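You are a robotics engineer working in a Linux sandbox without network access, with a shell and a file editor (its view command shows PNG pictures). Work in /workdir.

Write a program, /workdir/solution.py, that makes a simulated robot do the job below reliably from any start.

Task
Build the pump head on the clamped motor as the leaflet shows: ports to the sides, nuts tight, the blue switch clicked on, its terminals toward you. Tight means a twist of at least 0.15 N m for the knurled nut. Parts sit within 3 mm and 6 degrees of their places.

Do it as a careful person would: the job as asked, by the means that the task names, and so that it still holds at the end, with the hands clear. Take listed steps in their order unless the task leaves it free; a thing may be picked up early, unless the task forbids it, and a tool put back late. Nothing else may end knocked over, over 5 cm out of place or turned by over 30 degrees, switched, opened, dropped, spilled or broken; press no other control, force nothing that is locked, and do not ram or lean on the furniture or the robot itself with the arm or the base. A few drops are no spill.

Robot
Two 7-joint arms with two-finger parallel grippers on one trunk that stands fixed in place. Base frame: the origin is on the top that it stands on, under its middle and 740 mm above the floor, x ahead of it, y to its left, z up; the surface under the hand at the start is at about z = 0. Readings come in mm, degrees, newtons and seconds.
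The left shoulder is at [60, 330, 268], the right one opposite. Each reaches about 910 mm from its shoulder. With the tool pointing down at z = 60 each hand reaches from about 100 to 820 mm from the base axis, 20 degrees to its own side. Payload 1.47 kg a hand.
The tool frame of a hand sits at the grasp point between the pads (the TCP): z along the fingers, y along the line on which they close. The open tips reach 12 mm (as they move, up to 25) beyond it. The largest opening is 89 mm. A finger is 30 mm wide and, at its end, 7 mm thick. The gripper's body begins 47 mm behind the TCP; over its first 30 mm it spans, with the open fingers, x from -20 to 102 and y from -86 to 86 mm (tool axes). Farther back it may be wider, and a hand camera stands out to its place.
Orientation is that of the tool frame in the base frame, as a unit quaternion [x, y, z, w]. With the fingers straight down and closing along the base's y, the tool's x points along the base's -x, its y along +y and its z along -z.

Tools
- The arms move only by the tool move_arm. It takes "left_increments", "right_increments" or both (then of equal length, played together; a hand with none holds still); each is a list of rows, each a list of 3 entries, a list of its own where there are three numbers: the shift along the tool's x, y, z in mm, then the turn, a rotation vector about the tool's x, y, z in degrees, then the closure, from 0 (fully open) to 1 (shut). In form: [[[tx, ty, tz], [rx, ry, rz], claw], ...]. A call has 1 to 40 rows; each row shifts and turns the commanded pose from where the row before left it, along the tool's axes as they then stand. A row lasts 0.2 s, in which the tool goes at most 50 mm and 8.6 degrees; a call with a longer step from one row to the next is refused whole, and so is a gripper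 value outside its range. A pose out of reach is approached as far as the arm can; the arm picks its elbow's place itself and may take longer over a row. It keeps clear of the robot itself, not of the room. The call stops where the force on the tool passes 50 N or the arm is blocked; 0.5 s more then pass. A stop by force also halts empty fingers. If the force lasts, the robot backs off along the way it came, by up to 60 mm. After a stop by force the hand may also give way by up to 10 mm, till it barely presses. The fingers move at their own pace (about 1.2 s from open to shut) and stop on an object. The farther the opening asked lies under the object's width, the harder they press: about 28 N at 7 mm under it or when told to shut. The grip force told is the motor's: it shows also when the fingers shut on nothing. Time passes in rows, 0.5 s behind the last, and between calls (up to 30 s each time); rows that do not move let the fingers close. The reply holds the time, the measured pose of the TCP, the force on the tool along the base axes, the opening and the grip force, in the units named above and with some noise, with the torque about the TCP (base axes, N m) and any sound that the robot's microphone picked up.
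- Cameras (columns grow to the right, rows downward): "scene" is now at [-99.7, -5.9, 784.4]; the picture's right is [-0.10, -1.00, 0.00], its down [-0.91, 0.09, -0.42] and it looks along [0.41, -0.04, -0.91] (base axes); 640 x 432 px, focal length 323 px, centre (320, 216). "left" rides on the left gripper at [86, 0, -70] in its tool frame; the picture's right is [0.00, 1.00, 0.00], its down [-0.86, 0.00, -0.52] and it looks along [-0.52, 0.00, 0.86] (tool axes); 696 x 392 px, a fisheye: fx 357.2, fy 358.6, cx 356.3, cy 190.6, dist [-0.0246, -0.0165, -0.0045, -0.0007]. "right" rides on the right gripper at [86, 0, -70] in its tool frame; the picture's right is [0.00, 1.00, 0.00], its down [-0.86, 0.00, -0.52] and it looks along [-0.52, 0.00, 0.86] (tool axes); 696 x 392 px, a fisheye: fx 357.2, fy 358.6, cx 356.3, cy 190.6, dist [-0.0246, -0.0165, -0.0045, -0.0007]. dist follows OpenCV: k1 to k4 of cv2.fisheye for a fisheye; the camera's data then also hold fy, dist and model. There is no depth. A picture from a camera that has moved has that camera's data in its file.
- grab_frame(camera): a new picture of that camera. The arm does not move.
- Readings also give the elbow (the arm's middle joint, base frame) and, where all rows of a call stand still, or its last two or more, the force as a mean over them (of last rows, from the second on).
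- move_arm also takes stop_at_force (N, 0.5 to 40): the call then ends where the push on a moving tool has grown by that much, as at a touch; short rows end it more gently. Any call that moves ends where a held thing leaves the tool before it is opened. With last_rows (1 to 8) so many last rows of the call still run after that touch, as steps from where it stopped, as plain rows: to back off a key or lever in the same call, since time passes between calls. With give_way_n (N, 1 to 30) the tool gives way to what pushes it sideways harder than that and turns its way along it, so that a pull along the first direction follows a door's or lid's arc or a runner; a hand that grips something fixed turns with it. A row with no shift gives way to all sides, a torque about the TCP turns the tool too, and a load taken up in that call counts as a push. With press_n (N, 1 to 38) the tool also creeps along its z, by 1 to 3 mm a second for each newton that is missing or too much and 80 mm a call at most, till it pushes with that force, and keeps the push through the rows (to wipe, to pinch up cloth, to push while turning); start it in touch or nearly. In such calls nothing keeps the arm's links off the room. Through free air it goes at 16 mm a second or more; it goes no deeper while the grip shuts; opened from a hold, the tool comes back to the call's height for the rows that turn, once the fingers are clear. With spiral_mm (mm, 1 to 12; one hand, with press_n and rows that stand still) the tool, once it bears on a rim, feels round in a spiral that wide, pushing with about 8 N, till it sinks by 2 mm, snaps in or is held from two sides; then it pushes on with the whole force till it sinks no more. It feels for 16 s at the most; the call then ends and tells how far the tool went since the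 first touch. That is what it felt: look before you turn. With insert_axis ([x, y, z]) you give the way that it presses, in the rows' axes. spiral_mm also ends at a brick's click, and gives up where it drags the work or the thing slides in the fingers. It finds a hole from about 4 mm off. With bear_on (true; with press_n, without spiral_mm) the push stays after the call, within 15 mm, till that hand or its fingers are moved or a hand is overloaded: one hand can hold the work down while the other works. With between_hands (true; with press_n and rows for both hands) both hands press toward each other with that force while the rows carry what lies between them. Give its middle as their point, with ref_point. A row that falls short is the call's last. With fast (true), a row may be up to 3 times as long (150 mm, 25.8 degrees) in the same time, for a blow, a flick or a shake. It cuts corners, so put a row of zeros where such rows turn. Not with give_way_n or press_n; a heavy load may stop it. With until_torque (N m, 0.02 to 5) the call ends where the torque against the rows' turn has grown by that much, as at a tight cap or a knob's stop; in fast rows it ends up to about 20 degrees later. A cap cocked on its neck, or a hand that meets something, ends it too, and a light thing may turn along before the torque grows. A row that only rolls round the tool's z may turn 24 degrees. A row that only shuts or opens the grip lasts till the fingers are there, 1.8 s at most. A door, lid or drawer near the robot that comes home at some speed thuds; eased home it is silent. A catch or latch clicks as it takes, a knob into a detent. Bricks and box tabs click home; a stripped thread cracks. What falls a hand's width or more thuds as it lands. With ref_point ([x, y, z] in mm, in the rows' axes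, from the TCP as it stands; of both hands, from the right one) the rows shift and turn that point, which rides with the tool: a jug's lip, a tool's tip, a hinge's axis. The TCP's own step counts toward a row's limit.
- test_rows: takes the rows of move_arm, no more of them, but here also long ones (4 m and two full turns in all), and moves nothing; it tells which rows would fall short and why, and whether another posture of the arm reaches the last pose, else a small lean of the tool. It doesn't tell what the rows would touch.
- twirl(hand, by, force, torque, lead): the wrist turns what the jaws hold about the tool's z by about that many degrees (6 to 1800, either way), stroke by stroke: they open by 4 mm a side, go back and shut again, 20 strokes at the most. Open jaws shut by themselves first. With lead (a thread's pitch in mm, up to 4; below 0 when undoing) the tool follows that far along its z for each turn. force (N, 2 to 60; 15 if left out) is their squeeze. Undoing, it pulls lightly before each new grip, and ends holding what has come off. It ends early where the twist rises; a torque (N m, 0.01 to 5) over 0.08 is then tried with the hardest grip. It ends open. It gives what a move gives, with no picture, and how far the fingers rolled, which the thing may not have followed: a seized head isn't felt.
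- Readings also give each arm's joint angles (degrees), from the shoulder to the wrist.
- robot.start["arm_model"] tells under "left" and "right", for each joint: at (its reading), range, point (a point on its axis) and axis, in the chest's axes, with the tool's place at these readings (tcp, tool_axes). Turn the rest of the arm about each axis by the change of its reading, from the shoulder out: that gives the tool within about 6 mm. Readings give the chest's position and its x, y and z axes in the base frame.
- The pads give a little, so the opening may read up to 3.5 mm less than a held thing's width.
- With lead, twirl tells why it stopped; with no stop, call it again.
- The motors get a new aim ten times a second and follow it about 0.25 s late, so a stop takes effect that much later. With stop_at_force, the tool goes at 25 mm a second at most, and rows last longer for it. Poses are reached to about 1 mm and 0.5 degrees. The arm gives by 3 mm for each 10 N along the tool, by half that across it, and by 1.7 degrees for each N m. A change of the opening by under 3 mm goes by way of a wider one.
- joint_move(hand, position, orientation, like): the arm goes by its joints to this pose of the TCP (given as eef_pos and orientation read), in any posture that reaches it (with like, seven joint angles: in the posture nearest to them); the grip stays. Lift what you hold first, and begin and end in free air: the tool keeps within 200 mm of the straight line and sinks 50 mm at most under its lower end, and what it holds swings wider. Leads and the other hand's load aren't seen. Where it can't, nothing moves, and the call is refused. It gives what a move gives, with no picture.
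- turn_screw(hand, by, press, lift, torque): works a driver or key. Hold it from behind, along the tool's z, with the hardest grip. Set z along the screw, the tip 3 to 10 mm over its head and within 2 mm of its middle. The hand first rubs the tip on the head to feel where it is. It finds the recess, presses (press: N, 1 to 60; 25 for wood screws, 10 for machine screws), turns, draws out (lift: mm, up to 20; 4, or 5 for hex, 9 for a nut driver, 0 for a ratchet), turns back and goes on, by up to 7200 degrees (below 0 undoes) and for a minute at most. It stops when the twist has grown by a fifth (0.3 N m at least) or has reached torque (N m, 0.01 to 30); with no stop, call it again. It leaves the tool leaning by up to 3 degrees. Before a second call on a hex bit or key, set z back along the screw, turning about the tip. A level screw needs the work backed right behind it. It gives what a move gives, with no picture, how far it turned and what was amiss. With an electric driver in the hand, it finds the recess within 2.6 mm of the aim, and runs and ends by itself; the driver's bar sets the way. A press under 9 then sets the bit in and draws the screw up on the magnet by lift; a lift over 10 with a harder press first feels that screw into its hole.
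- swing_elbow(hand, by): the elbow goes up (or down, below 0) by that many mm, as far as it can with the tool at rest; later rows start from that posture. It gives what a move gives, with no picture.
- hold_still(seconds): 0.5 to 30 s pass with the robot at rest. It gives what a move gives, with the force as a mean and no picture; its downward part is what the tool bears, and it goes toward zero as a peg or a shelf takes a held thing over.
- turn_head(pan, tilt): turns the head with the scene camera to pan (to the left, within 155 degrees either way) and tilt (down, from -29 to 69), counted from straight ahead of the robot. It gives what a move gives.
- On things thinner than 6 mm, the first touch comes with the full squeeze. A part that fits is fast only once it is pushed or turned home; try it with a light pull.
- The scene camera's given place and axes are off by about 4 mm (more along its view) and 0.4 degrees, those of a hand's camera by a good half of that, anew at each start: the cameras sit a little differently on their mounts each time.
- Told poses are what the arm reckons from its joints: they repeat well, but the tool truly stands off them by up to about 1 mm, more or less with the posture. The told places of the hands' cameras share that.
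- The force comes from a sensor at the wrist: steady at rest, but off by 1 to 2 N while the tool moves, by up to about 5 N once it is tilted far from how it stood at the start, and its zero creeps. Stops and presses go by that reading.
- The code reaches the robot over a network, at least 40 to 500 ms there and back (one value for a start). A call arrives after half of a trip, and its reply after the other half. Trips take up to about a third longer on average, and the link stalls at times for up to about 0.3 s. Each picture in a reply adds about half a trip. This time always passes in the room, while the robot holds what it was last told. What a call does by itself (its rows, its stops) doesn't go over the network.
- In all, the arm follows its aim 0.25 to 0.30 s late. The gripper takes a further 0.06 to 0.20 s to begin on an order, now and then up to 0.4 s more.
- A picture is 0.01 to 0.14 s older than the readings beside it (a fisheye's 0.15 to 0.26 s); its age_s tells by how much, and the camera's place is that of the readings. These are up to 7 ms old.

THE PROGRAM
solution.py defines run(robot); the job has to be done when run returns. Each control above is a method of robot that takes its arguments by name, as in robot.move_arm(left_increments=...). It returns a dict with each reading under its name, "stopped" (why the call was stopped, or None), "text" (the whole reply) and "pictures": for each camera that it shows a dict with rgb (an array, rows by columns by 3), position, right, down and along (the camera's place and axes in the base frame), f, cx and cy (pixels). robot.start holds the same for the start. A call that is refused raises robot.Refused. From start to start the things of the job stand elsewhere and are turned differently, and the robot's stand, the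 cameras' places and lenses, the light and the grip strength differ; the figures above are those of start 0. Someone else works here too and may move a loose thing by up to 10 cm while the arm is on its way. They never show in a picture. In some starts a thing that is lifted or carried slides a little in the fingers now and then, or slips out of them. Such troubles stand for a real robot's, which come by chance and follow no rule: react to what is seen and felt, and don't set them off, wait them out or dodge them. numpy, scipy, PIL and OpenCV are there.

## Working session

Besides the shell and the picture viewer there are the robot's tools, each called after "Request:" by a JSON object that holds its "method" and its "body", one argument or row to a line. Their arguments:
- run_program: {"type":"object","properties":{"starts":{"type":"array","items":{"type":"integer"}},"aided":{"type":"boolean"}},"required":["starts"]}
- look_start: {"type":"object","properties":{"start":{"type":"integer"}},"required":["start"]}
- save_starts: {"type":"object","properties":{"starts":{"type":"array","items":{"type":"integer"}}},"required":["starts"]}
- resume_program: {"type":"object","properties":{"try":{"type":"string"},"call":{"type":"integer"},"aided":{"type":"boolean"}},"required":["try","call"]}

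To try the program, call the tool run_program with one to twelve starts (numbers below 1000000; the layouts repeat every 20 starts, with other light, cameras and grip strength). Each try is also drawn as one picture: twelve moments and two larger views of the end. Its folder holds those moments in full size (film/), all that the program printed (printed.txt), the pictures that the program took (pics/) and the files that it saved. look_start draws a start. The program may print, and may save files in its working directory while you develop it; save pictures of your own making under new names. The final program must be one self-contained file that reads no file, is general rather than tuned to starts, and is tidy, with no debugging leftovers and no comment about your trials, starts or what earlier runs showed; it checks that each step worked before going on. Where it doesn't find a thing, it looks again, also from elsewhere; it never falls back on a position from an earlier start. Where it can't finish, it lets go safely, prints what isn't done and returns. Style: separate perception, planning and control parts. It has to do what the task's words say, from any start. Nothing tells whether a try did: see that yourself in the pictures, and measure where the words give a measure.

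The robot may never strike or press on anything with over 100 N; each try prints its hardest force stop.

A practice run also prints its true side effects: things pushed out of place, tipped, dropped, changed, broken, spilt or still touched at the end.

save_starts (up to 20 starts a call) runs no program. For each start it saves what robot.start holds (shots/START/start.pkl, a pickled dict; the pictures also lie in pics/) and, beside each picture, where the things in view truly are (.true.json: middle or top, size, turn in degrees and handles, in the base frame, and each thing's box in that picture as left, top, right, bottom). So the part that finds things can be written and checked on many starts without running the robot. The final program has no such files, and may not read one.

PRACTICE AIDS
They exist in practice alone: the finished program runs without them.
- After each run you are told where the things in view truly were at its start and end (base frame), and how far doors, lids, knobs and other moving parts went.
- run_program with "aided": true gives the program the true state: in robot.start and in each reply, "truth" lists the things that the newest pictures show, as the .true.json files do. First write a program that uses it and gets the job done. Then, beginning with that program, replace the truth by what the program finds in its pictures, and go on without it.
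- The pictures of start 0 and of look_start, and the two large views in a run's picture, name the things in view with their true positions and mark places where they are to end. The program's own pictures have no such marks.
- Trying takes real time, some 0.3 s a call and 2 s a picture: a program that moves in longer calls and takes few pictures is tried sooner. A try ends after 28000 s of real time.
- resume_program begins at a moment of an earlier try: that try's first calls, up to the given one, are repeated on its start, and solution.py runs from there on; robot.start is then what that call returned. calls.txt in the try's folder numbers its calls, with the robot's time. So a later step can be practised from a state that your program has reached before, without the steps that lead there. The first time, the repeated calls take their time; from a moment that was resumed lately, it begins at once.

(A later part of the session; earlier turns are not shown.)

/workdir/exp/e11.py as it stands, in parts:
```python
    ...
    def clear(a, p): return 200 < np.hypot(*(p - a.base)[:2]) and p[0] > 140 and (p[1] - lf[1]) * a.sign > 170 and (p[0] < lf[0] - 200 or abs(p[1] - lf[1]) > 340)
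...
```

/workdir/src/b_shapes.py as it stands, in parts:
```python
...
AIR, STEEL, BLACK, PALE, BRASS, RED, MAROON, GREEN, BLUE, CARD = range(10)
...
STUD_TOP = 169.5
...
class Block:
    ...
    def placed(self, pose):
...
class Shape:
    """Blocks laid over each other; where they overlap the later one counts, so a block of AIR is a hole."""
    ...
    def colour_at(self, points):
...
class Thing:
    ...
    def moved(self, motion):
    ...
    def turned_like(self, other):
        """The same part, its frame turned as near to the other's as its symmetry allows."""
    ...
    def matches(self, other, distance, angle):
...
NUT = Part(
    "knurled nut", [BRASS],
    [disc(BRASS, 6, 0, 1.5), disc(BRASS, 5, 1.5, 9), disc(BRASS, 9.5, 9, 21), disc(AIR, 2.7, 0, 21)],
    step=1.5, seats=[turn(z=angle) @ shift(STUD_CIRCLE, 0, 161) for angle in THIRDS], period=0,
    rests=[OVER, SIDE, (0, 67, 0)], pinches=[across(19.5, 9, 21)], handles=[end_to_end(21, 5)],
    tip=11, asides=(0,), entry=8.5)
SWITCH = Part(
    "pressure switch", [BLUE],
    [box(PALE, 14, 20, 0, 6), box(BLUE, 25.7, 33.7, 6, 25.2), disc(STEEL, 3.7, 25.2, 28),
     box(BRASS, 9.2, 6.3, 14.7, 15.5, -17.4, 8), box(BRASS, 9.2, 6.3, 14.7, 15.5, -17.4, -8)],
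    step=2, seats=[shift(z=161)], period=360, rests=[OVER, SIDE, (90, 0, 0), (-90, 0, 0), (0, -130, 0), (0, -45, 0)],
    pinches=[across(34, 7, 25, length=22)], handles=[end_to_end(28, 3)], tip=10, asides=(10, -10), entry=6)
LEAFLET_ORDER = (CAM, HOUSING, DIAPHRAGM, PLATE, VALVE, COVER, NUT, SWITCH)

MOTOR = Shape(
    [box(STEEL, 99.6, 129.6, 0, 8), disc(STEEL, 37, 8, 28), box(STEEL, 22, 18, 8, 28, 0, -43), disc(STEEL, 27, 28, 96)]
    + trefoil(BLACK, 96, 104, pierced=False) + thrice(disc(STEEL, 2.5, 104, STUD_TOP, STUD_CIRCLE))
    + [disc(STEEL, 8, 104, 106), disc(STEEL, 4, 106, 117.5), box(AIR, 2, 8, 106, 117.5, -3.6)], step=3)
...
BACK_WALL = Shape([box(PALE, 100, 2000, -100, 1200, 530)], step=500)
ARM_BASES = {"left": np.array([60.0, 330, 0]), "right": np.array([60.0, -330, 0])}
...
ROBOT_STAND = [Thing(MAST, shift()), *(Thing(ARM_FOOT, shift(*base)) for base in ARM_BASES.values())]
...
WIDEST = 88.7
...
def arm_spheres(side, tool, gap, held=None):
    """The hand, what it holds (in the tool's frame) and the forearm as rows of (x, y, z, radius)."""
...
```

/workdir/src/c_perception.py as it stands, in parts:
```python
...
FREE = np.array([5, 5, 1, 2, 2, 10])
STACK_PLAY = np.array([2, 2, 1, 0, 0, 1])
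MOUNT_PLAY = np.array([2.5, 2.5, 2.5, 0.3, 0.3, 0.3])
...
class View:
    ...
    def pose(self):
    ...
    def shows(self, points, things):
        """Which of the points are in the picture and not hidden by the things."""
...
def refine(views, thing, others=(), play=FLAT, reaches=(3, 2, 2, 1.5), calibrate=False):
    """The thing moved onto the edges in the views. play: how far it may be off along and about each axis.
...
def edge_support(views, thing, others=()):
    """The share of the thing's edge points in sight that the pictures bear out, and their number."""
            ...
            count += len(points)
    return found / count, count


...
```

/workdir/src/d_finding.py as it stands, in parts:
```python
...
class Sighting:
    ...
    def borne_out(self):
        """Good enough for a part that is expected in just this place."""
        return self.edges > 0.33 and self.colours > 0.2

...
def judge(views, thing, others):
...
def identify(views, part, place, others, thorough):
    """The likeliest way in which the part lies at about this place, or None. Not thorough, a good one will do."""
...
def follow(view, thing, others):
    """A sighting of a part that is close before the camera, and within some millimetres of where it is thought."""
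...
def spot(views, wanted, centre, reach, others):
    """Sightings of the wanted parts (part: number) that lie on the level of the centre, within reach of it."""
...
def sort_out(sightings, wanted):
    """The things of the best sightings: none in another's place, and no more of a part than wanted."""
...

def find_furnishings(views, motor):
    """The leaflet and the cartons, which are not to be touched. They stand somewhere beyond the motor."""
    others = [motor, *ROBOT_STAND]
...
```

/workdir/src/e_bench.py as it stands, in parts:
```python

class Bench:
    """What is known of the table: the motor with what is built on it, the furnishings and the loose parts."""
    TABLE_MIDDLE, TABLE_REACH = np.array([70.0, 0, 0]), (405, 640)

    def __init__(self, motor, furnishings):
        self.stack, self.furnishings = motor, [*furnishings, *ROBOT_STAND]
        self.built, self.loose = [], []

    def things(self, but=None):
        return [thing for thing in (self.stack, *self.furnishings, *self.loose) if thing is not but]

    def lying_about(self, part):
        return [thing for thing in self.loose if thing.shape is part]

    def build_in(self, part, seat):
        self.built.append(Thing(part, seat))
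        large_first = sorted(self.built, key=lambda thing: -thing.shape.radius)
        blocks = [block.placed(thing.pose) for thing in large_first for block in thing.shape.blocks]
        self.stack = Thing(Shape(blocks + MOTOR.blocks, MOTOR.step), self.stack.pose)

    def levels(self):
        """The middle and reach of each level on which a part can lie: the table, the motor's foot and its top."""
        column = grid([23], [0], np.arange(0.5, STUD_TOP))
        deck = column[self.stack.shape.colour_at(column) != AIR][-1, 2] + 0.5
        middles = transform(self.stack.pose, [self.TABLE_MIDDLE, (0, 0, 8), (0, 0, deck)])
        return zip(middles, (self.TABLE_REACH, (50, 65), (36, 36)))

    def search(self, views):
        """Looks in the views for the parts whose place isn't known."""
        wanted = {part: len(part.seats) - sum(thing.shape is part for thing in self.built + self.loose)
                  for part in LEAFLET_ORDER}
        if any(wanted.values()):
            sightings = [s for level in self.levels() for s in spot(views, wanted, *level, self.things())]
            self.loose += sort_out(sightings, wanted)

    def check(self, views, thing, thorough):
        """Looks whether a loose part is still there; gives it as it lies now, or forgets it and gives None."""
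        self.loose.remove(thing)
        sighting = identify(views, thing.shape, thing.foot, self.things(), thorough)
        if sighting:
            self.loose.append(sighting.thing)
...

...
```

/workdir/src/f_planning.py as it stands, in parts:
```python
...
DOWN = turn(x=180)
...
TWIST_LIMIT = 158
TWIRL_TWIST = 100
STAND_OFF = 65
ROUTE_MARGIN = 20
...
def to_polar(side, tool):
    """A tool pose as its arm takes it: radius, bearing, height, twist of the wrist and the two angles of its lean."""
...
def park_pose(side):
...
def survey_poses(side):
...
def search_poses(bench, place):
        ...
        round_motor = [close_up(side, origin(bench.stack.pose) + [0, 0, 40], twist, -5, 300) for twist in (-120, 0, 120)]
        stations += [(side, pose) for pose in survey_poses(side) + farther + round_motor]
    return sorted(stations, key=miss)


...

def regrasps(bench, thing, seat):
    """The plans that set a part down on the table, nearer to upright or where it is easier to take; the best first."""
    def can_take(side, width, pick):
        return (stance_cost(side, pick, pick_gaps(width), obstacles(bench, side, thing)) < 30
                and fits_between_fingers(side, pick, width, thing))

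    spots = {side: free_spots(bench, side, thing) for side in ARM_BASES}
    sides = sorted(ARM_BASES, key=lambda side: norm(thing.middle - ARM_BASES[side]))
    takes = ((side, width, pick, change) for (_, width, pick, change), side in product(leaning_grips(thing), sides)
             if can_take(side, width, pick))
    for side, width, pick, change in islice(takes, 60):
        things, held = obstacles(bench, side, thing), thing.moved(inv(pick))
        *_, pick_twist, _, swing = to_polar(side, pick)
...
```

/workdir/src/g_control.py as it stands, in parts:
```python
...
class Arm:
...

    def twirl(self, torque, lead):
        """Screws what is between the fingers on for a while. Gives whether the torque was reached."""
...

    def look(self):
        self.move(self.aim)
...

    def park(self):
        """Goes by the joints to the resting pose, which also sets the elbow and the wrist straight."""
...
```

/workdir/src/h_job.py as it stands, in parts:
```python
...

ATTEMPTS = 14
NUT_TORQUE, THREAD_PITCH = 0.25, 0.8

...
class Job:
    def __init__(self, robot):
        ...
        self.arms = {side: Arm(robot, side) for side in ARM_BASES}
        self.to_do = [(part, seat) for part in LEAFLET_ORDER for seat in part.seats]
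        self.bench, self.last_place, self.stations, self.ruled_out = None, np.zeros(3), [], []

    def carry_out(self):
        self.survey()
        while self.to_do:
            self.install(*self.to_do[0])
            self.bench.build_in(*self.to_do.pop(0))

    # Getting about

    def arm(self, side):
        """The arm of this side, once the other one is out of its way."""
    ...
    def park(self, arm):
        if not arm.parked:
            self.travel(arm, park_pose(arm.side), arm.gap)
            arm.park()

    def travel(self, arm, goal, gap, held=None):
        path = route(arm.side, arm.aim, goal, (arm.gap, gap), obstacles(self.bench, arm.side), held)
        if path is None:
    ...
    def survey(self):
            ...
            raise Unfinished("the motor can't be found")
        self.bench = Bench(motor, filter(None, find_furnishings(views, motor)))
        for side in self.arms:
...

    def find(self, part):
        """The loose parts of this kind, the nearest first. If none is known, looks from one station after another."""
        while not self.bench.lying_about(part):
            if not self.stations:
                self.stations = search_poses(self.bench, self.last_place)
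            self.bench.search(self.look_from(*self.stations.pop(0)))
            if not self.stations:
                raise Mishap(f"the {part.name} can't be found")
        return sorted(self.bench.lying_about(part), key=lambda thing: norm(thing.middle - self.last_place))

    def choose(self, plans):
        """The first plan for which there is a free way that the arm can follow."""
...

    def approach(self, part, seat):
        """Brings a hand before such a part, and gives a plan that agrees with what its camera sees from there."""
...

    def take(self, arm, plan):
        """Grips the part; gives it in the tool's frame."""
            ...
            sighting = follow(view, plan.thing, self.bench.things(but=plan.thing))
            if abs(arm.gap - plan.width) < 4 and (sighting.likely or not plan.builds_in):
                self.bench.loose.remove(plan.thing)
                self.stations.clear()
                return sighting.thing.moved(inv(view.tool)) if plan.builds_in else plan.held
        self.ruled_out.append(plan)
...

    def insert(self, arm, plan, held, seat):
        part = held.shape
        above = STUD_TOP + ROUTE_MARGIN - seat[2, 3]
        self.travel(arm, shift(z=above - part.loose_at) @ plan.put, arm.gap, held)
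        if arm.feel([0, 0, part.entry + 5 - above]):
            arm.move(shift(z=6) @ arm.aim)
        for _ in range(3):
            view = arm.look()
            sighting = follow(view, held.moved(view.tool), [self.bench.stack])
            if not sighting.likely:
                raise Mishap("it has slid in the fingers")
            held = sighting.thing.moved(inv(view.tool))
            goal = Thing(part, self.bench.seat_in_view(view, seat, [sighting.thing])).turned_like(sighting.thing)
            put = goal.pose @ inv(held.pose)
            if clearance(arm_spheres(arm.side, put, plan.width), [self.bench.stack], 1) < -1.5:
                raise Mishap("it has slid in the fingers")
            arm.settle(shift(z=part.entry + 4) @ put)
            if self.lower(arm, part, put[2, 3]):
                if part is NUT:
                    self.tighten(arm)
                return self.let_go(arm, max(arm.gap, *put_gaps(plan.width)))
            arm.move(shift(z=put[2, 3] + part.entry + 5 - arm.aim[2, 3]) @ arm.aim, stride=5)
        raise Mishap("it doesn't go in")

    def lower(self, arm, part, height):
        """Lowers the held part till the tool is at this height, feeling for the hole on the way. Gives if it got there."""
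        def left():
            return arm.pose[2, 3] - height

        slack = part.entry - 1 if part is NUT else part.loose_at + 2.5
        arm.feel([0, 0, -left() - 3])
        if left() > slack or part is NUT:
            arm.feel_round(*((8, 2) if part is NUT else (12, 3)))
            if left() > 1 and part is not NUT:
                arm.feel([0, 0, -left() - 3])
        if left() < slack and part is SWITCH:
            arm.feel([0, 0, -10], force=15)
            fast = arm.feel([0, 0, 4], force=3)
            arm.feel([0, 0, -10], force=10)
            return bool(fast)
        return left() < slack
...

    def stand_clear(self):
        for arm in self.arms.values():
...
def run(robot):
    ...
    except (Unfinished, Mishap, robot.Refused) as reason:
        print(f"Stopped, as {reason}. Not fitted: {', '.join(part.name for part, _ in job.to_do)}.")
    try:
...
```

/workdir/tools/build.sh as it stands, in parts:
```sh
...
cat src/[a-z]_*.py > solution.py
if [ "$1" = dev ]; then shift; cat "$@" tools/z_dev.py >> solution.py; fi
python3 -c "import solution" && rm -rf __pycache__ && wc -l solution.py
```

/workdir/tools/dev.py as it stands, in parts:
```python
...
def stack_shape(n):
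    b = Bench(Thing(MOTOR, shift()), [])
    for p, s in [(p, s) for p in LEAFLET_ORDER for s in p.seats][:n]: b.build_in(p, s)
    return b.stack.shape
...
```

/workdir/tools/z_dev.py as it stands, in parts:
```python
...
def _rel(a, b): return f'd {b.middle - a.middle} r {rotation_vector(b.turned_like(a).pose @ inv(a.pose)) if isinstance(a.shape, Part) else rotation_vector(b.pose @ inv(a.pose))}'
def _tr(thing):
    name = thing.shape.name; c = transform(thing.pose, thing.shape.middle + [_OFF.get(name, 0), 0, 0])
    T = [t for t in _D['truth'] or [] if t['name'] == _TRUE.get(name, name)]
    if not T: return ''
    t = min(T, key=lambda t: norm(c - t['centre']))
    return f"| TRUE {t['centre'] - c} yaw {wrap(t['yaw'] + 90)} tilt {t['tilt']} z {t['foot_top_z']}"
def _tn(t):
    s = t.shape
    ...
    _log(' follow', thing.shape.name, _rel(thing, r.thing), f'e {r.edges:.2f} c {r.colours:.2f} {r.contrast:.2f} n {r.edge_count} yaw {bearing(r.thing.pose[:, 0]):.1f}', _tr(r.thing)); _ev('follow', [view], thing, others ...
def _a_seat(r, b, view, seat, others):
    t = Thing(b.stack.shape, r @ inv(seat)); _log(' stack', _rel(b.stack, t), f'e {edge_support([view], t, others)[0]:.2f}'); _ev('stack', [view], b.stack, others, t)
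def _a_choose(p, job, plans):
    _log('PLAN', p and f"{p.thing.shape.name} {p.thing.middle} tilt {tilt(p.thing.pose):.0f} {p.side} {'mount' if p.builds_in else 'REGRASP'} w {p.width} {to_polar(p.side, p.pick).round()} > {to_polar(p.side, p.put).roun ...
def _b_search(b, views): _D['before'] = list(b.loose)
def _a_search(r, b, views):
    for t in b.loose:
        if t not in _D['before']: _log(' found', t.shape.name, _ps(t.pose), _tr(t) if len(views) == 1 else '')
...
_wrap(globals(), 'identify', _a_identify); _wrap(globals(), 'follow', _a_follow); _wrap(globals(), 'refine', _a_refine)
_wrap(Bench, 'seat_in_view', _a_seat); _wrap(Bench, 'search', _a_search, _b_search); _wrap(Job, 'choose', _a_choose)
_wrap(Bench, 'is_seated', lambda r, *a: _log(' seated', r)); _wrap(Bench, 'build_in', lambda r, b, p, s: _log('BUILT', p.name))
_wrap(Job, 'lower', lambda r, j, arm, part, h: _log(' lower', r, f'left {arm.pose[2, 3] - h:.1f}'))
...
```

```bash
cd /workdir && python3 - <<'E'
def sub(f,a,b,n=1):
    s=open(f).read(); assert s.count(a)>=1,(f,a); open(f,'w').write(s.replace(a,b))
def between(f,a,b,new):
    s=open(f).read(); i=s.index(a); j=s.index(b,i) if b else len(s); open(f,'w').write(s[:i]+new+s[j:])
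sub('src/d_finding.py',"return self.edges > 0.33 and self.colours > 0.2","return self.edges > 0.3 and self.edges + self.colours > 0.78")
sub('src/c_perception.py',"STACK_PLAY =","SEAT_PLAY = np.array([0.7, 0.7, 3, 2, 2, 1])\nSTACK_PLAY =")
sub('src/d_finding.py','''    """The leaflet and the cartons, which are not to be touched. They stand somewhere beyond the motor."""''','''    """The leaflet, the cartons and the wall, which are not to be touched. They stand somewhere beyond the motor."""''')
sub('src/d_finding.py',"    return found\n","    return [*filter(None, found), Thing(BACK_WALL, motor.pose)]\n")
open('src/e_bench.py','w').write('''

class Bench:
    """What is known of the table: the motor with what is built on it, the furnishings and the loose parts."""
    TABLE_MIDDLE, TABLE_REACH = np.array([70.0, 0, 0]), (405, 640)

    def __init__(self, motor, furnishings):
        self.stack, self.furnishings = motor, [*furnishings, *ROBOT_STAND]
        self.built, self.loose = [], []

    def things(self, but=None):
        return [thing for thing in (self.stack, *self.furnishings, *self.loose) if thing is not but]

    def lying_about(self, part):
        return [thing for thing in self.loose if thing.shape is part]

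    def missing(self):
        """How many of each part are in no known place."""
        return {part: len(part.seats) - sum(thing.shape is part for thing in self.built + self.loose)
                for part in LEAFLET_ORDER}

    @property
    def next_step(self):
        """The part to be built in next, and its seat in the motor's frame."""
        return STEPS[len(self.built)]

    def height_on_seat(self, thing):
        """How far a part stands straight over the next seat; infinite if it is somewhere else."""
        part, seat = self.next_step
        offset = inv(self.stack.pose @ seat) @ thing.pose
        return offset[2, 3] if thing.shape is part and norm(offset[:2, 3]) < 3 and tilt(offset) < 6 else np.inf

    def build_in(self, thing):
        self.loose.remove(thing)
        self.built.append(Thing(*self.next_step))
        large_first = sorted(self.built, key=lambda thing: -thing.shape.radius)
        blocks = [block.placed(thing.pose) for thing in large_first for block in thing.shape.blocks]
        self.stack = Thing(Shape(blocks + MOTOR.blocks, MOTOR.step), self.stack.pose)

    def levels(self):
        """The middle and reach of each level on which a part can lie: the table, the motor's foot and its top."""
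        column = grid([25], [0], np.arange(0.5, STUD_TOP))
        deck = column[self.stack.shape.colour_at(column) != AIR][-1, 2] + 0.5
        middles = transform(self.stack.pose, [self.TABLE_MIDDLE, (0, 0, 8), (0, 0, deck)])
        return zip(middles, (self.TABLE_REACH, (50, 65), (36, 36)))

    def search(self, views):
        """Looks in the views for the parts whose place isn't known."""
        if views and (thing := self.look_on_seat(views[-1])):
            self.loose.append(thing)
        wanted = self.missing()
        if views and any(wanted.values()):
            sightings = [s for level in self.levels() for s in spot(views, wanted, *level, self.things())]
            self.loose += sort_out(sightings, wanted)

    def check(self, view, thing, thorough):
        """Looks whether a loose part is still there; gives it as it lies now, or forgets it and gives None."""
        self.loose.remove(thing)
        seen = self.look_on_seat(view)
        if not (seen and seen.shape is thing.shape and norm(seen.middle - thing.middle) < 20):
            sighting = identify([view], thing.shape, thing.foot, self.things(), thorough)
            seen = sighting and sighting.thing
        self.loose += filter(None, [seen])
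        return seen

    def check_around(self, view, thing):
        """Checks a part, and its neighbours too. Gives the part as it lies now, or None."""
        for other in list(self.loose):
            close = other is not thing and norm(other.middle - thing.middle) < other.shape.radius + thing.shape.radius + 40
            if close and view.shows(other.hull, self.things(but=other)).mean() > 0.9:
                self.check(view, other, thorough=False)
        thing = self.check(view, thing, thorough=True)
        self.search([view])
        return thing

    def stack_in_view(self, view, others):
        """The stack as this view has it, so that the view's own errors cancel against it."""
        return refine([view], self.stack, others, STACK_PLAY, reaches=(4, 3, 2, 1.5))

    def look_on_seat(self, view):
        """A missing part that the view shows on the next seat, whether it is home or not; or None."""
        part, seat = self.next_step
        home = Thing(part, self.stack.pose @ seat)
        if (not self.missing()[part] or min(map(self.height_on_seat, self.loose), default=np.inf) < np.inf
                or norm(view.eye - home.middle) > 300 or view.shows(home.hull, []).mean() < 0.8):
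            return None
        stack = self.stack_in_view(view, [home])
        starts = [Thing(part, shift(z=height) @ stack.pose @ seat) for height in np.linspace(0, part.entry, 4)]
        sightings = [judge([view], refine([view], start, [stack], SEAT_PLAY, reaches=(4, 3, 2, 2, 1.5)), [stack])
                     for start in starts]
        best = max(sightings, key=lambda sighting: sighting.edges)
        thing = best.thing.moved(self.stack.pose @ inv(stack.pose))
        return thing if best.borne_out and self.height_on_seat(thing) < np.inf else None
''')
sub('src/b_shapes.py',"COVER, NUT, SWITCH)\n","COVER, NUT, SWITCH)\nSTEPS = [(part, seat) for part in LEAFLET_ORDER for seat in part.seats]\n")
f='src/f_planning.py'
sub(f,'''        stations += [(side, pose) for pose in survey_poses(side) + farther + round_motor]
    return sorted(stations, key=miss)''','''        stations += [(side, pose) for pose in survey_poses(side) + farther + round_motor]
    side = min(ARM_BASES, key=lambda side: norm(place - ARM_BASES[side]))
    return [(side, close_up(side, place, twist, 0, 270)) for twist in (-110, 0, 110)] + sorted(stations, key=miss)''')
sub(f,'''    def can_take(side, width, pick):
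        return (stance_cost(side, pick, pick_gaps(width), obstacles(bench, side, thing)) < 30
                and fits_between_fingers(side, pick, width, thing))

    spots = {side: free_spots(bench, side, thing) for side in ARM_BASES}
    sides = sorted(ARM_BASES, key=lambda side: norm(thing.middle - ARM_BASES[side]))
    takes = ((side, width, pick, change) for (_, width, pick, change), side in product(leaning_grips(thing), sides)
             if can_take(side, width, pick))
    for side, width, pick, change in islice(takes, 60):
''','''    spots = {side: free_spots(bench, side, thing) for side in ARM_BASES}
    for side, width, pick, change in islice(ways_to_take(bench, thing), 60):
''')
sub(f,'''def regrasps(bench''','''def ways_to_take(bench, thing):
    """Rows of (side, width, pick pose, change of lean) for which there is room; those with little of it come last."""
    sides = sorted(ARM_BASES, key=lambda side: norm(thing.middle - ARM_BASES[side]))
    cramped = []
    for (_, width, pick, change), side in product(leaning_grips(thing), sides):
        cost = stance_cost(side, pick, pick_gaps(width), obstacles(bench, side, thing))
        if cost < np.inf and fits_between_fingers(side, pick, width, thing):
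            if cost < 14:
                yield side, width, pick, change
            else:
                cramped.append((cost, side, width, pick, change))
    yield from (row[1:] for row in sorted(cramped, key=lambda row: row[0]))


def regrasps(bench''')
sub(f,"TWIRL_TWIST = 100","TWIRL_TWIST = 110")
f='src/g_control.py'
between(f,"    def twirl(","    def look(",'''    def wait(self, seconds):
        self.reading = self.robot.hold_still(seconds=seconds)

    def twirl(self, angle, torque, lead):
        """Screws what is between the fingers on by the angle, and ends open. Gives whether the torque was reached."""
        self.reading = self.robot.twirl(hand=self.side, by=float(angle), force=15, torque=torque, lead=lead)
        self.aim, self.closure = self.pose, 1 - self.gap / WIDEST
        return "torque asked for" in (self.reading["stopped"] or "")

''')
sub(f,'''    def park(self):''','''    def rise(self):
        """Goes straight up over all things, as far as the arm can."""
        self._play([shift(z=max(0, 340 - self.aim[2, 3])) @ self.aim], stride=20)

    def park(self):''')
f='src/h_job.py'
sub(f,"ATTEMPTS = 14\n","ATTEMPTS = 30\nSEAT_TOLERANCE = 2.2\n")
between(f,"        self.to_do = [","    # Getting about",'''        self.bench, self.last_place, self.stations, self.ruled_out = None, np.zeros(3), [], []

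    def carry_out(self):
        self.survey()
        for part, seat in STEPS:
            self.install(part, seat)

    def left_to_do(self):
        return [part.name for part, _ in STEPS[len(self.bench.built) if self.bench else 0:]]

''')
sub(f,'''            self.travel(arm, park_pose(arm.side), arm.gap)
            arm.park()''','''            try:
                self.travel(arm, park_pose(arm.side), arm.gap)
            except Mishap:
                arm.rise()
            arm.park()''')
sub(f,"filter(None, find_furnishings(views, motor))","find_furnishings(views, motor)")
between(f,"    def find(self","    def choose(",'''    def find(self, part):
        """The loose parts of this kind, the nearest first. While one is missing, looks from one station after another."""
        while self.bench.missing()[part]:
            self.stations = self.stations or 2 * search_poses(self.bench, self.last_place)
            self.bench.search(self.look_from(*self.stations.pop(0)))
            if not self.stations:
                raise Unfinished(f"a {part.name} can't be found")
        return sorted(self.bench.lying_about(part), key=lambda thing: norm(thing.middle - self.last_place))

''')
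between(f,"    def approach(","    def take(",'''    def approach(self, things, seat):
        """Brings a hand before one of these like parts. Gives the plan if it agrees with what is seen from there."""
        plan = self.choose(plans_for(self.bench, things, seat))
        self.last_place = (plan.thing if plan else things[0]).foot
        if plan is None:
            self.bench.loose.remove(things[0])
            self.ruled_out.clear()
            raise Mishap("it can't be reached")
        arm, gaps = self.arm(plan.side), pick_gaps(plan.width)
        self.travel(arm, plan.pick @ shift(z=-STAND_OFF), max(gaps))
        seen = self.bench.check_around(arm.look(), plan.thing)
        if seen and seen.matches(plan.thing, 7, 10):
            self.stations.clear()
            plan = plan.following(seen)
            if stance_cost(arm.side, plan.pick, gaps, obstacles(self.bench, arm.side, seen)) < np.inf:
                return plan
        return None

    # Handling parts

    def install(self, part, seat):
        """Handles such a part till it is seen home in its seat, and is made fast if it needs that."""
        self.ruled_out.clear()
        fitted, reason = False, "it doesn't get into its place"
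        for _ in range(ATTEMPTS):
            try:
                things = sorted(self.find(part), key=self.bench.height_on_seat)
                if self.bench.height_on_seat(things[0]) < SEAT_TOLERANCE and (fitted or part not in (NUT, SWITCH)):
                    return self.bench.build_in(things[0])
                if plan := self.approach(things, seat):
                    fitted = False
                    self.handle(self.arms[plan.side], plan, seat)
                    fitted = plan.builds_in
            except (Mishap, self.robot.Refused) as mishap:
                reason = str(mishap)
                self.stand_clear()
        raise Unfinished(f"the {part.name} failed: {reason}")

    def handle(self, arm, plan, seat):
        """Takes the part and lets it go as planned. If that fails while it is held, it is put back."""
        try:
            held = self.take(arm, plan)
            if plan.builds_in:
                self.insert(arm, plan, held, seat)
            else:
                self.set_down(arm, plan.put, held)
        except (Mishap, self.robot.Refused):
            arm.wait(2)
            self.last_place = origin(arm.pose) * [1, 1, 0]
            if arm.holds:
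                self.ruled_out.append(plan)
                self.set_down(arm, plan.pick, plan.held)
            raise

''')
sub(f,'''(sighting.likely or not plan.builds_in):
                self.bench.loose.remove(plan.thing)
                self.stations.clear()
''','''(sighting.borne_out or not plan.builds_in):
                self.bench.loose.remove(plan.thing)
''')
between(f,"    def insert(","    def stand_clear(",'''    def insert(self, arm, plan, held, seat):
        part, height = held.shape, self.bench.height_on_seat(plan.thing)
        if height == np.inf:
            above = STUD_TOP + ROUTE_MARGIN - seat[2, 3]
            self.travel(arm, shift(z=above - part.loose_at) @ plan.put, arm.gap, held)
            if arm.feel([0, 0, part.entry + 5 - above]):
                arm.move(shift(z=6) @ arm.aim)
        for attempt in range(3):
            if height < np.inf and attempt == 0:
                put = shift(z=-height) @ arm.aim
            else:
                held, put = self.line_up(arm, held, seat)
            if self.lower(arm, part, put[2, 3]):
                self.last_place = held.moved(put).foot
                if part is NUT:
                    self.tighten(arm, shift(*self.last_place[:2], put[2, 3]) @ DOWN, plan.width)
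                self.let_go(arm, max(arm.gap, *put_gaps(plan.width)))
                return self.bench.search([arm.look()])
            arm.move(shift(z=put[2, 3] + part.entry + 5 - arm.aim[2, 3]) @ arm.aim, stride=5)
        raise Mishap("it doesn't go in")

    def line_up(self, arm, held, seat):
        """Sets the held part just over its seat. Gives how it lies in the hand, and the tool's pose once it is home."""
        view = arm.look()
        sighting = follow(view, held.moved(view.tool), [self.bench.stack])
        part, held = held.shape, sighting.thing.moved(inv(view.tool))
        home = Thing(part, self.bench.stack_in_view(view, [sighting.thing]).pose @ seat).turned_like(sighting.thing)
        put = home.pose @ inv(held.pose)
        if not sighting.borne_out or clearance(arm_spheres(arm.side, put, arm.gap), [self.bench.stack], 1) < -1.5:
            raise Mishap("it has slid in the fingers")
        arm.settle(shift(z=part.entry + 4) @ put)
        return held, put

    def lower(self, arm, part, height):
        """Lowers the held part till the tool is at this height, feeling for the hole on the way. Gives if it got there."""
        def left():
            return arm.pose[2, 3] - height

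        slack = part.entry - 1 if part is NUT else part.loose_at + 2.5
        arm.feel([0, 0, -left() - 3])
        if left() > slack or part is NUT:
            arm.feel_round(*((8, 2) if part is NUT else (12, 3)))
            if left() > 1 and part is not NUT:
                arm.feel([0, 0, -left() - 3])
        if left() < slack and part is SWITCH:
            arm.feel([0, 0, -10], force=15)
            fast = arm.feel([0, 0, 4], force=3)
            arm.feel([0, 0, -10], force=10)
            return bool(fast)
        return left() < slack

    def tighten(self, arm, tool, width):
        """Turns the nut on by one swing of the wrist after another, with the TCP at the place of this tool pose."""
        place = to_polar(arm.side, tool)[:3]
        for _ in range(20):
            if arm.twirl(max(30, to_polar(arm.side, arm.aim)[3] + TWIRL_TWIST), NUT_TORQUE, THREAD_PITCH):
                return
            if not width < arm.gap < width + 14:
                break
            twists = np.linspace(wrap(to_polar(arm.side, arm.aim)[3] + 45) - 45, TWIRL_TWIST, 4)
            arm.move(*(from_polar(arm.side, *place, twist) for twist in twists[1:]))
        self.let_go(arm, width + 14)
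        raise Mishap("it doesn't get tight")

''')
sub(f,"{', '.join(part.name for part, _ in job.to_do)}","{', '.join(job.left_to_do())}")
f='tools/z_dev.py'
between(f,"def _a_seat(","def _a_choose",'''def _a_seat(t, b, view, others):
    _log(' stack', _rel(b.stack, t), f'e {edge_support([view], t, others)[0]:.2f}'); _ev('stack', [view], b.stack, others, t); _D['sv'] = view
def _a_on(r, b, view):
    if _D.pop('sv', None) is view:
        part, seat = b.next_step; home = Thing(part, b.stack.pose @ seat); s = judge([view], r or home, [b.stack])
        _log(' on_seat', part.name, r and _rel(home, r), f'e {s.edges:.2f} c {s.colours:.2f}', _tr(home)); _ev('follow', [view], home, [b.stack], r)
''')
sub(f,"'seat_in_view'","'stack_in_view'")
sub(f,"_wrap(Bench, 'is_seated', lambda r, *a: _log(' seated', r)); _wrap(Bench, 'build_in', lambda r, b, p, s: _log('BUILT', p.name))","_wrap(Bench, 'look_on_seat', _a_on); _wrap(Bench, 'build_in', lambda r, b, t: _log('BUILT', t.shape.name))")
between(f,"def _tr(","def _tn(",'''def _tr(thing):
    name = thing.shape.name; cs = [transform(thing.pose @ s, thing.shape.middle + [_OFF.get(name, 0), 0, 0]) for s in thing.shape.symmetries]
    T = [(t, c) for t in _D['truth'] or [] if t['name'] == _TRUE.get(name, name) for c in cs]
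    if not T: return ''
    t, c = min(T, key=lambda t: norm(t[1] - t[0]['centre']))
    return f"| TRUE {t['centre'] - c} yaw {wrap(t['yaw'] + 90)} tilt {t['tilt']} z {t['foot_top_z'][0]}"
''')
sub(f,"def _b_search(b, views): _D['before'] = list(b.loose)","def _b_search(b, views):\n    _D['before'] = list(b.loose)\n    if views and any(b.missing().values()): _ev('search', views, b.stack, b.things(), None)")
E
grep -n "clearance(arm_spheres(arm.side, put" src/h_job.py; tools/build.sh dev; OMP_NUM_THREADS=1 timeout 500 python3 tools/t_plan.py 0 | cut -c1-200
```

```text
222:        if not sighting.borne_out or clearance(arm_spheres(arm.side, put, arm.gap), [self.bench.stack], 1) < -1.5:
1741 solution.pymultiprocessing.pool.RemoteTraceback: 
"""
Traceback (most recent call last):
  File "/workdir/tools/t_plan.py", line 39, in one
    b.build_in(part,seat)
    ~~~~~~~~~~^^^^^^^^^^^
TypeError: Bench.build_in() takes 2 positional arguments but 3 were given
"""

The above exception was the direct cause of the following exception:

Traceback (most recent call last):
  File "/workdir/tools/t_plan.py", line 43, in <module>
    for o in Pool(2).imap(one,[int(a) for a in sys.argv[1:]] or range(20)): print(o,flush=True)
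             ~~~~~~~~~~~~^^^^^^^^^^^^^^^^^^^^^^^^^^^^^^^^^^^^^^^^^^^^^^^^^
TypeError: Bench.build_in() takes 2 positional arguments but 3 were given
```

```bash
cd /workdir && sed -n 22,42p tools/t_plan.py | cut -c1-220; sed -i 's/b.build_in(part,seat)/b.loose.append(None); b.build_in(None)/' tools/t_plan.py; sed -i 's/for p, s in \[(p, s) for p in LEAFLET_ORDER for s in p.seats\]\[:n\]: b.build_in(p, s)/for _ in range(n): b.loose.append(None); b.build_in(None)/' tools/dev.py;  OMP_NUM_THREADS=1 timeout 500 python3 tools/t_plan.py 0 | cut -c1-200
```

```text
    a,b=to_polar(p.side,p.pick),to_polar(p.side,p.put); return f"{p.side[0]}{'' if p.builds_in else ' REGRASP'} {a[[0,3,5]].round().astype(int)}>{b[[0,3,5]].round().astype(int)}"
def one(n):
    b=layout(n); out=[f'== {n} {origin(b.stack.pose)} {len(b.loose)}']; t00=time.time()
    for side in ARM_BASES:
        th=obstacles(b,side); out[0]+=f' views {sum(reach_cost(side,p)<np.inf and clearance(arm_spheres(side,p,WIDEST),th,15)>=15 for p in motor_poses(side,b))}'
    for part in LEAFLET_ORDER:
        for seat in part.seats:
            for k in range(3):
                th=b.lying_about(part)
                if not th: break
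                t0=time.time(); p=next(plans_for(b,th,seat),None); t1=time.time()
                if p is None: out.append(f'   {part.name} NO PLAN {th[0].middle} {t1-t0:.0f}s'); b.loose.remove(th[0]); break
                ob=obstacles(b,p.side,p.thing); r1=route(p.side,park_pose(p.side),p.pick@shift(z=-STAND_OFF),(89,max(pick_gaps(p.width))),ob); r2=route(p.side,p.pick,shift(z=STAND_OFF)@p.put,[p.width]*2,ob,p.held)
                if not r1 or not r2 or not p.builds_in or t1-t0>4 or len(sys.argv)>1: out.append(f'   {part.name} {p.thing.middle.round()} {desc(p)} {t1-t0:.1f}s routes {r1 and len(r1)} {r2 and len(r2)} {time.time()-t1:.
                b.loose.remove(p.thing)
                if p.builds_in: break
                t=p.held.moved(p.put); b.loose.append(t.moved(shift(z=-t.foot[2])))
            b.build_in(part,seat)
    out[0]+=f' {time.time()-t00:.0f}s'
    return '\n'.join(out)
if __name__=='__main__':
== 0 [200.   0.   0.] 12 views 7 views 7 18s
   cam bearing [101. -18.   6.] r REGRASP [309  31 -45]>[329  81 -45] 1.0s routes None 11 0.3s
   cam bearing [ 313. -118.    6.] r [ 331 -101    0]>[348  -7   0] 0.1s routes 14 20 0.2s
   drive housing [201. 142.  12.] l [242  76   0]>[363  38   0] 0.4s routes 15 11 0.1s
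   diaphragm [167. 273.   6.] l REGRASP [120  16  20]>[273  79  20] 0.8s routes 11 23 0.1s
   diaphragm [323. 426.   6.] l [283  21   0]>[363  38   0] 0.2s routes 7 19 0.1s
   valve plate [316. 271.   6.] l [263   2   0]>[363  38   0] 0.6s routes 9 13 0.1s
   check valve [ 302. -425.    9.] r [261 -76   0]>[354 -69   0] 1.3s routes 15 20 0.1s
   check valve [ 225. -105.    9.] r [279 -89   0]>[350 -96   0] 1.3s routes 15 7 0.1s
   check valve [ 317. -191.    9.] r [296 -11   0]>[377  -7   0] 1.2s routes 11 11 0.1s
   head cover [ 194. -208.   12.] l [563  86   0]>[369  37   0] 1.4s routes 30 10 0.2s
   knurled nut [ 397. -333.   10.] r [337 112   0]>[374 118   0] 1.7s routes 21 16 0.1s
   knurled nut [ 428. -249.   10.] r [377  95   0]>[381 109   0] 1.7s routes 21 15 0.2s
   knurled nut [ 237. -356.   10.] r REGRASP [182  20  10]>[281  79  10] 1.8s routes 10 15 0.0s
   knurled nut [ 336. -379.   11.] r [280 110   0]>[324 112   0] 0.2s routes 20 17 0.2s
   pressure switch [330.  78.  14.] l [360 -23   0]>[ 362 -114    0] 1.6s routes 16 20 0.4s
```

```bash
cd /workdir && cat > tmp/v.py <<'E'
import sys; sys.path.insert(0,'/workdir/tools')
from t_plan import *
b=layout(0); t0=time.time()
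for p in islice(plans_for(b,b.lying_about(CAM),CAM.seats[0]),60):
    ob=obstacles(b,p.side,p.thing); r1=route(p.side,park_pose(p.side),p.pick@shift(z=-STAND_OFF),(89,max(pick_gaps(p.width))),ob); r2=route(p.side,p.pick,shift(z=STAND_OFF)@p.put,[p.width]*2,ob,p.held)
    if r1 and r2: print(desc(p),origin(p.held.pose),round(stance_cost(p.side,p.pick,pick_gaps(p.width),ob),1),'up',[round(clearance(arm_spheres(p.side,shift(z=z)@p.pick,p.width),ob,20)) for z in(0,20,40,80,120)],round(time.time()-t0))
E
OMP_NUM_THREADS=1 python3 tmp/v.py | head -12
```

```text
l REGRASP [348  47  10]>[279  81  10] [ 9.04  0.   27.78] 13.4 up [4, 3, -5, -3, 15] 2
r REGRASP [ 318 -120   15]>[329 -81  15] [13.55  0.   26.67] 8.6 up [9, 3, -5, -5, 16] 3
l REGRASP [346  47  15]>[279  81  15] [13.55  0.   26.67] 7.5 up [9, 3, -5, -5, 16] 3
r REGRASP [ 312 -119    5]>[331 -79   5] [-3.48  0.   28.85] 8.0 up [6, 8, 3, 6, 16] 3
l REGRASP [355  46   5]>[281  79   5] [-3.48  0.   28.85] 7.2 up [6, 8, 3, 6, 16] 4
r REGRASP [ 315 -120   10]>[330 -80  10] [ 5.04 -0.   28.78] 7.1 up [8, 5, -1, 0, 16] 4
l REGRASP [350  46  10]>[280  80  10] [ 5.04 -0.   28.78] 6.2 up [8, 5, -1, 0, 16] 4
r REGRASP [ 310 -118    5]>[332 -78   5] [-7.48  0.   28.85] 5.3 up [9, 11, 7, 10, 17] 5
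l REGRASP [357  45   5]>[282  78   5] [-7.48  0.   28.85] 4.5 up [9, 11, 7, 10, 17] 5
r REGRASP [ 313 -119   10]>[331 -79  10] [ 1.04 -0.   28.78] 5.8 up [11, 8, 3, 3, 16] 5
l REGRASP [353  46  10]>[281  79  10] [ 1.04 -0.   28.78] 4.9 up [11, 8, 3, 3, 16] 6
r REGRASP [ 316 -120   15]>[330 -80  15] [ 9.55  0.   27.67] 12.3 up [7, 5, -1, -3, 17] 6
```

```bash
cd /workdir && cat > tools/ed.py <<'E'
def sub(f,a,b):
    f=P(f); s=open(f).read(); assert s.count(a)>=1,(f,a); open(f,'w').write(s.replace(a,b))
def between(f,a,b,new):
    f=P(f); s=open(f).read(); i=s.index(a); j=s.index(b,i) if b else len(s); open(f,'w').write(s[:i]+new+s[j:])
def P(f):
    import glob
    return glob.glob(f'/workdir/src/{f}_*.py')[0] if len(f)==1 else f
E
python3 - <<'E'
exec(open('/workdir/tools/ed.py').read())
between('f','def stance_cost(','def route(','''def stance_cost(side, tool, gaps, things):
    """How awkward it is to come to this pose along the fingers or from above, and to move them between the gaps there."""
    cost, room = reach_cost(side, tool), 12
    if cost == np.inf or clearance(arm_spheres(side, shift(z=150) @ tool, max(gaps)), [other_arm(side)], 25) < 25:
        return np.inf
    backs = (0, STAND_OFF / 2, STAND_OFF)
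    for pose, gap in chain(((tool @ shift(z=-back), max(gaps)) for back in backs),
                           ((shift(z=back) @ tool, min(gaps)) for back in backs)):
        room = clearance(arm_spheres(side, pose, gap), things, room)
        if room < 1:
            return np.inf
    return cost + 40 / room


''')
E
OMP_NUM_THREADS=1 python3 tmp/v.py | head -3; tools/build.sh dev
```

```text
r REGRASP [ 312 -119    5]>[331 -79   5] [-3.48  0.   28.85] 12.6 up [6, 8, 3, 6, 16] 2
l REGRASP [355  46   5]>[281  79   5] [-3.48  0.   28.85] 11.7 up [6, 8, 3, 6, 16] 2
r REGRASP [ 310 -118    5]>[332 -78   5] [-7.48  0.   28.85] 6.2 up [9, 11, 7, 10, 17] 3
1744 solution.py
```

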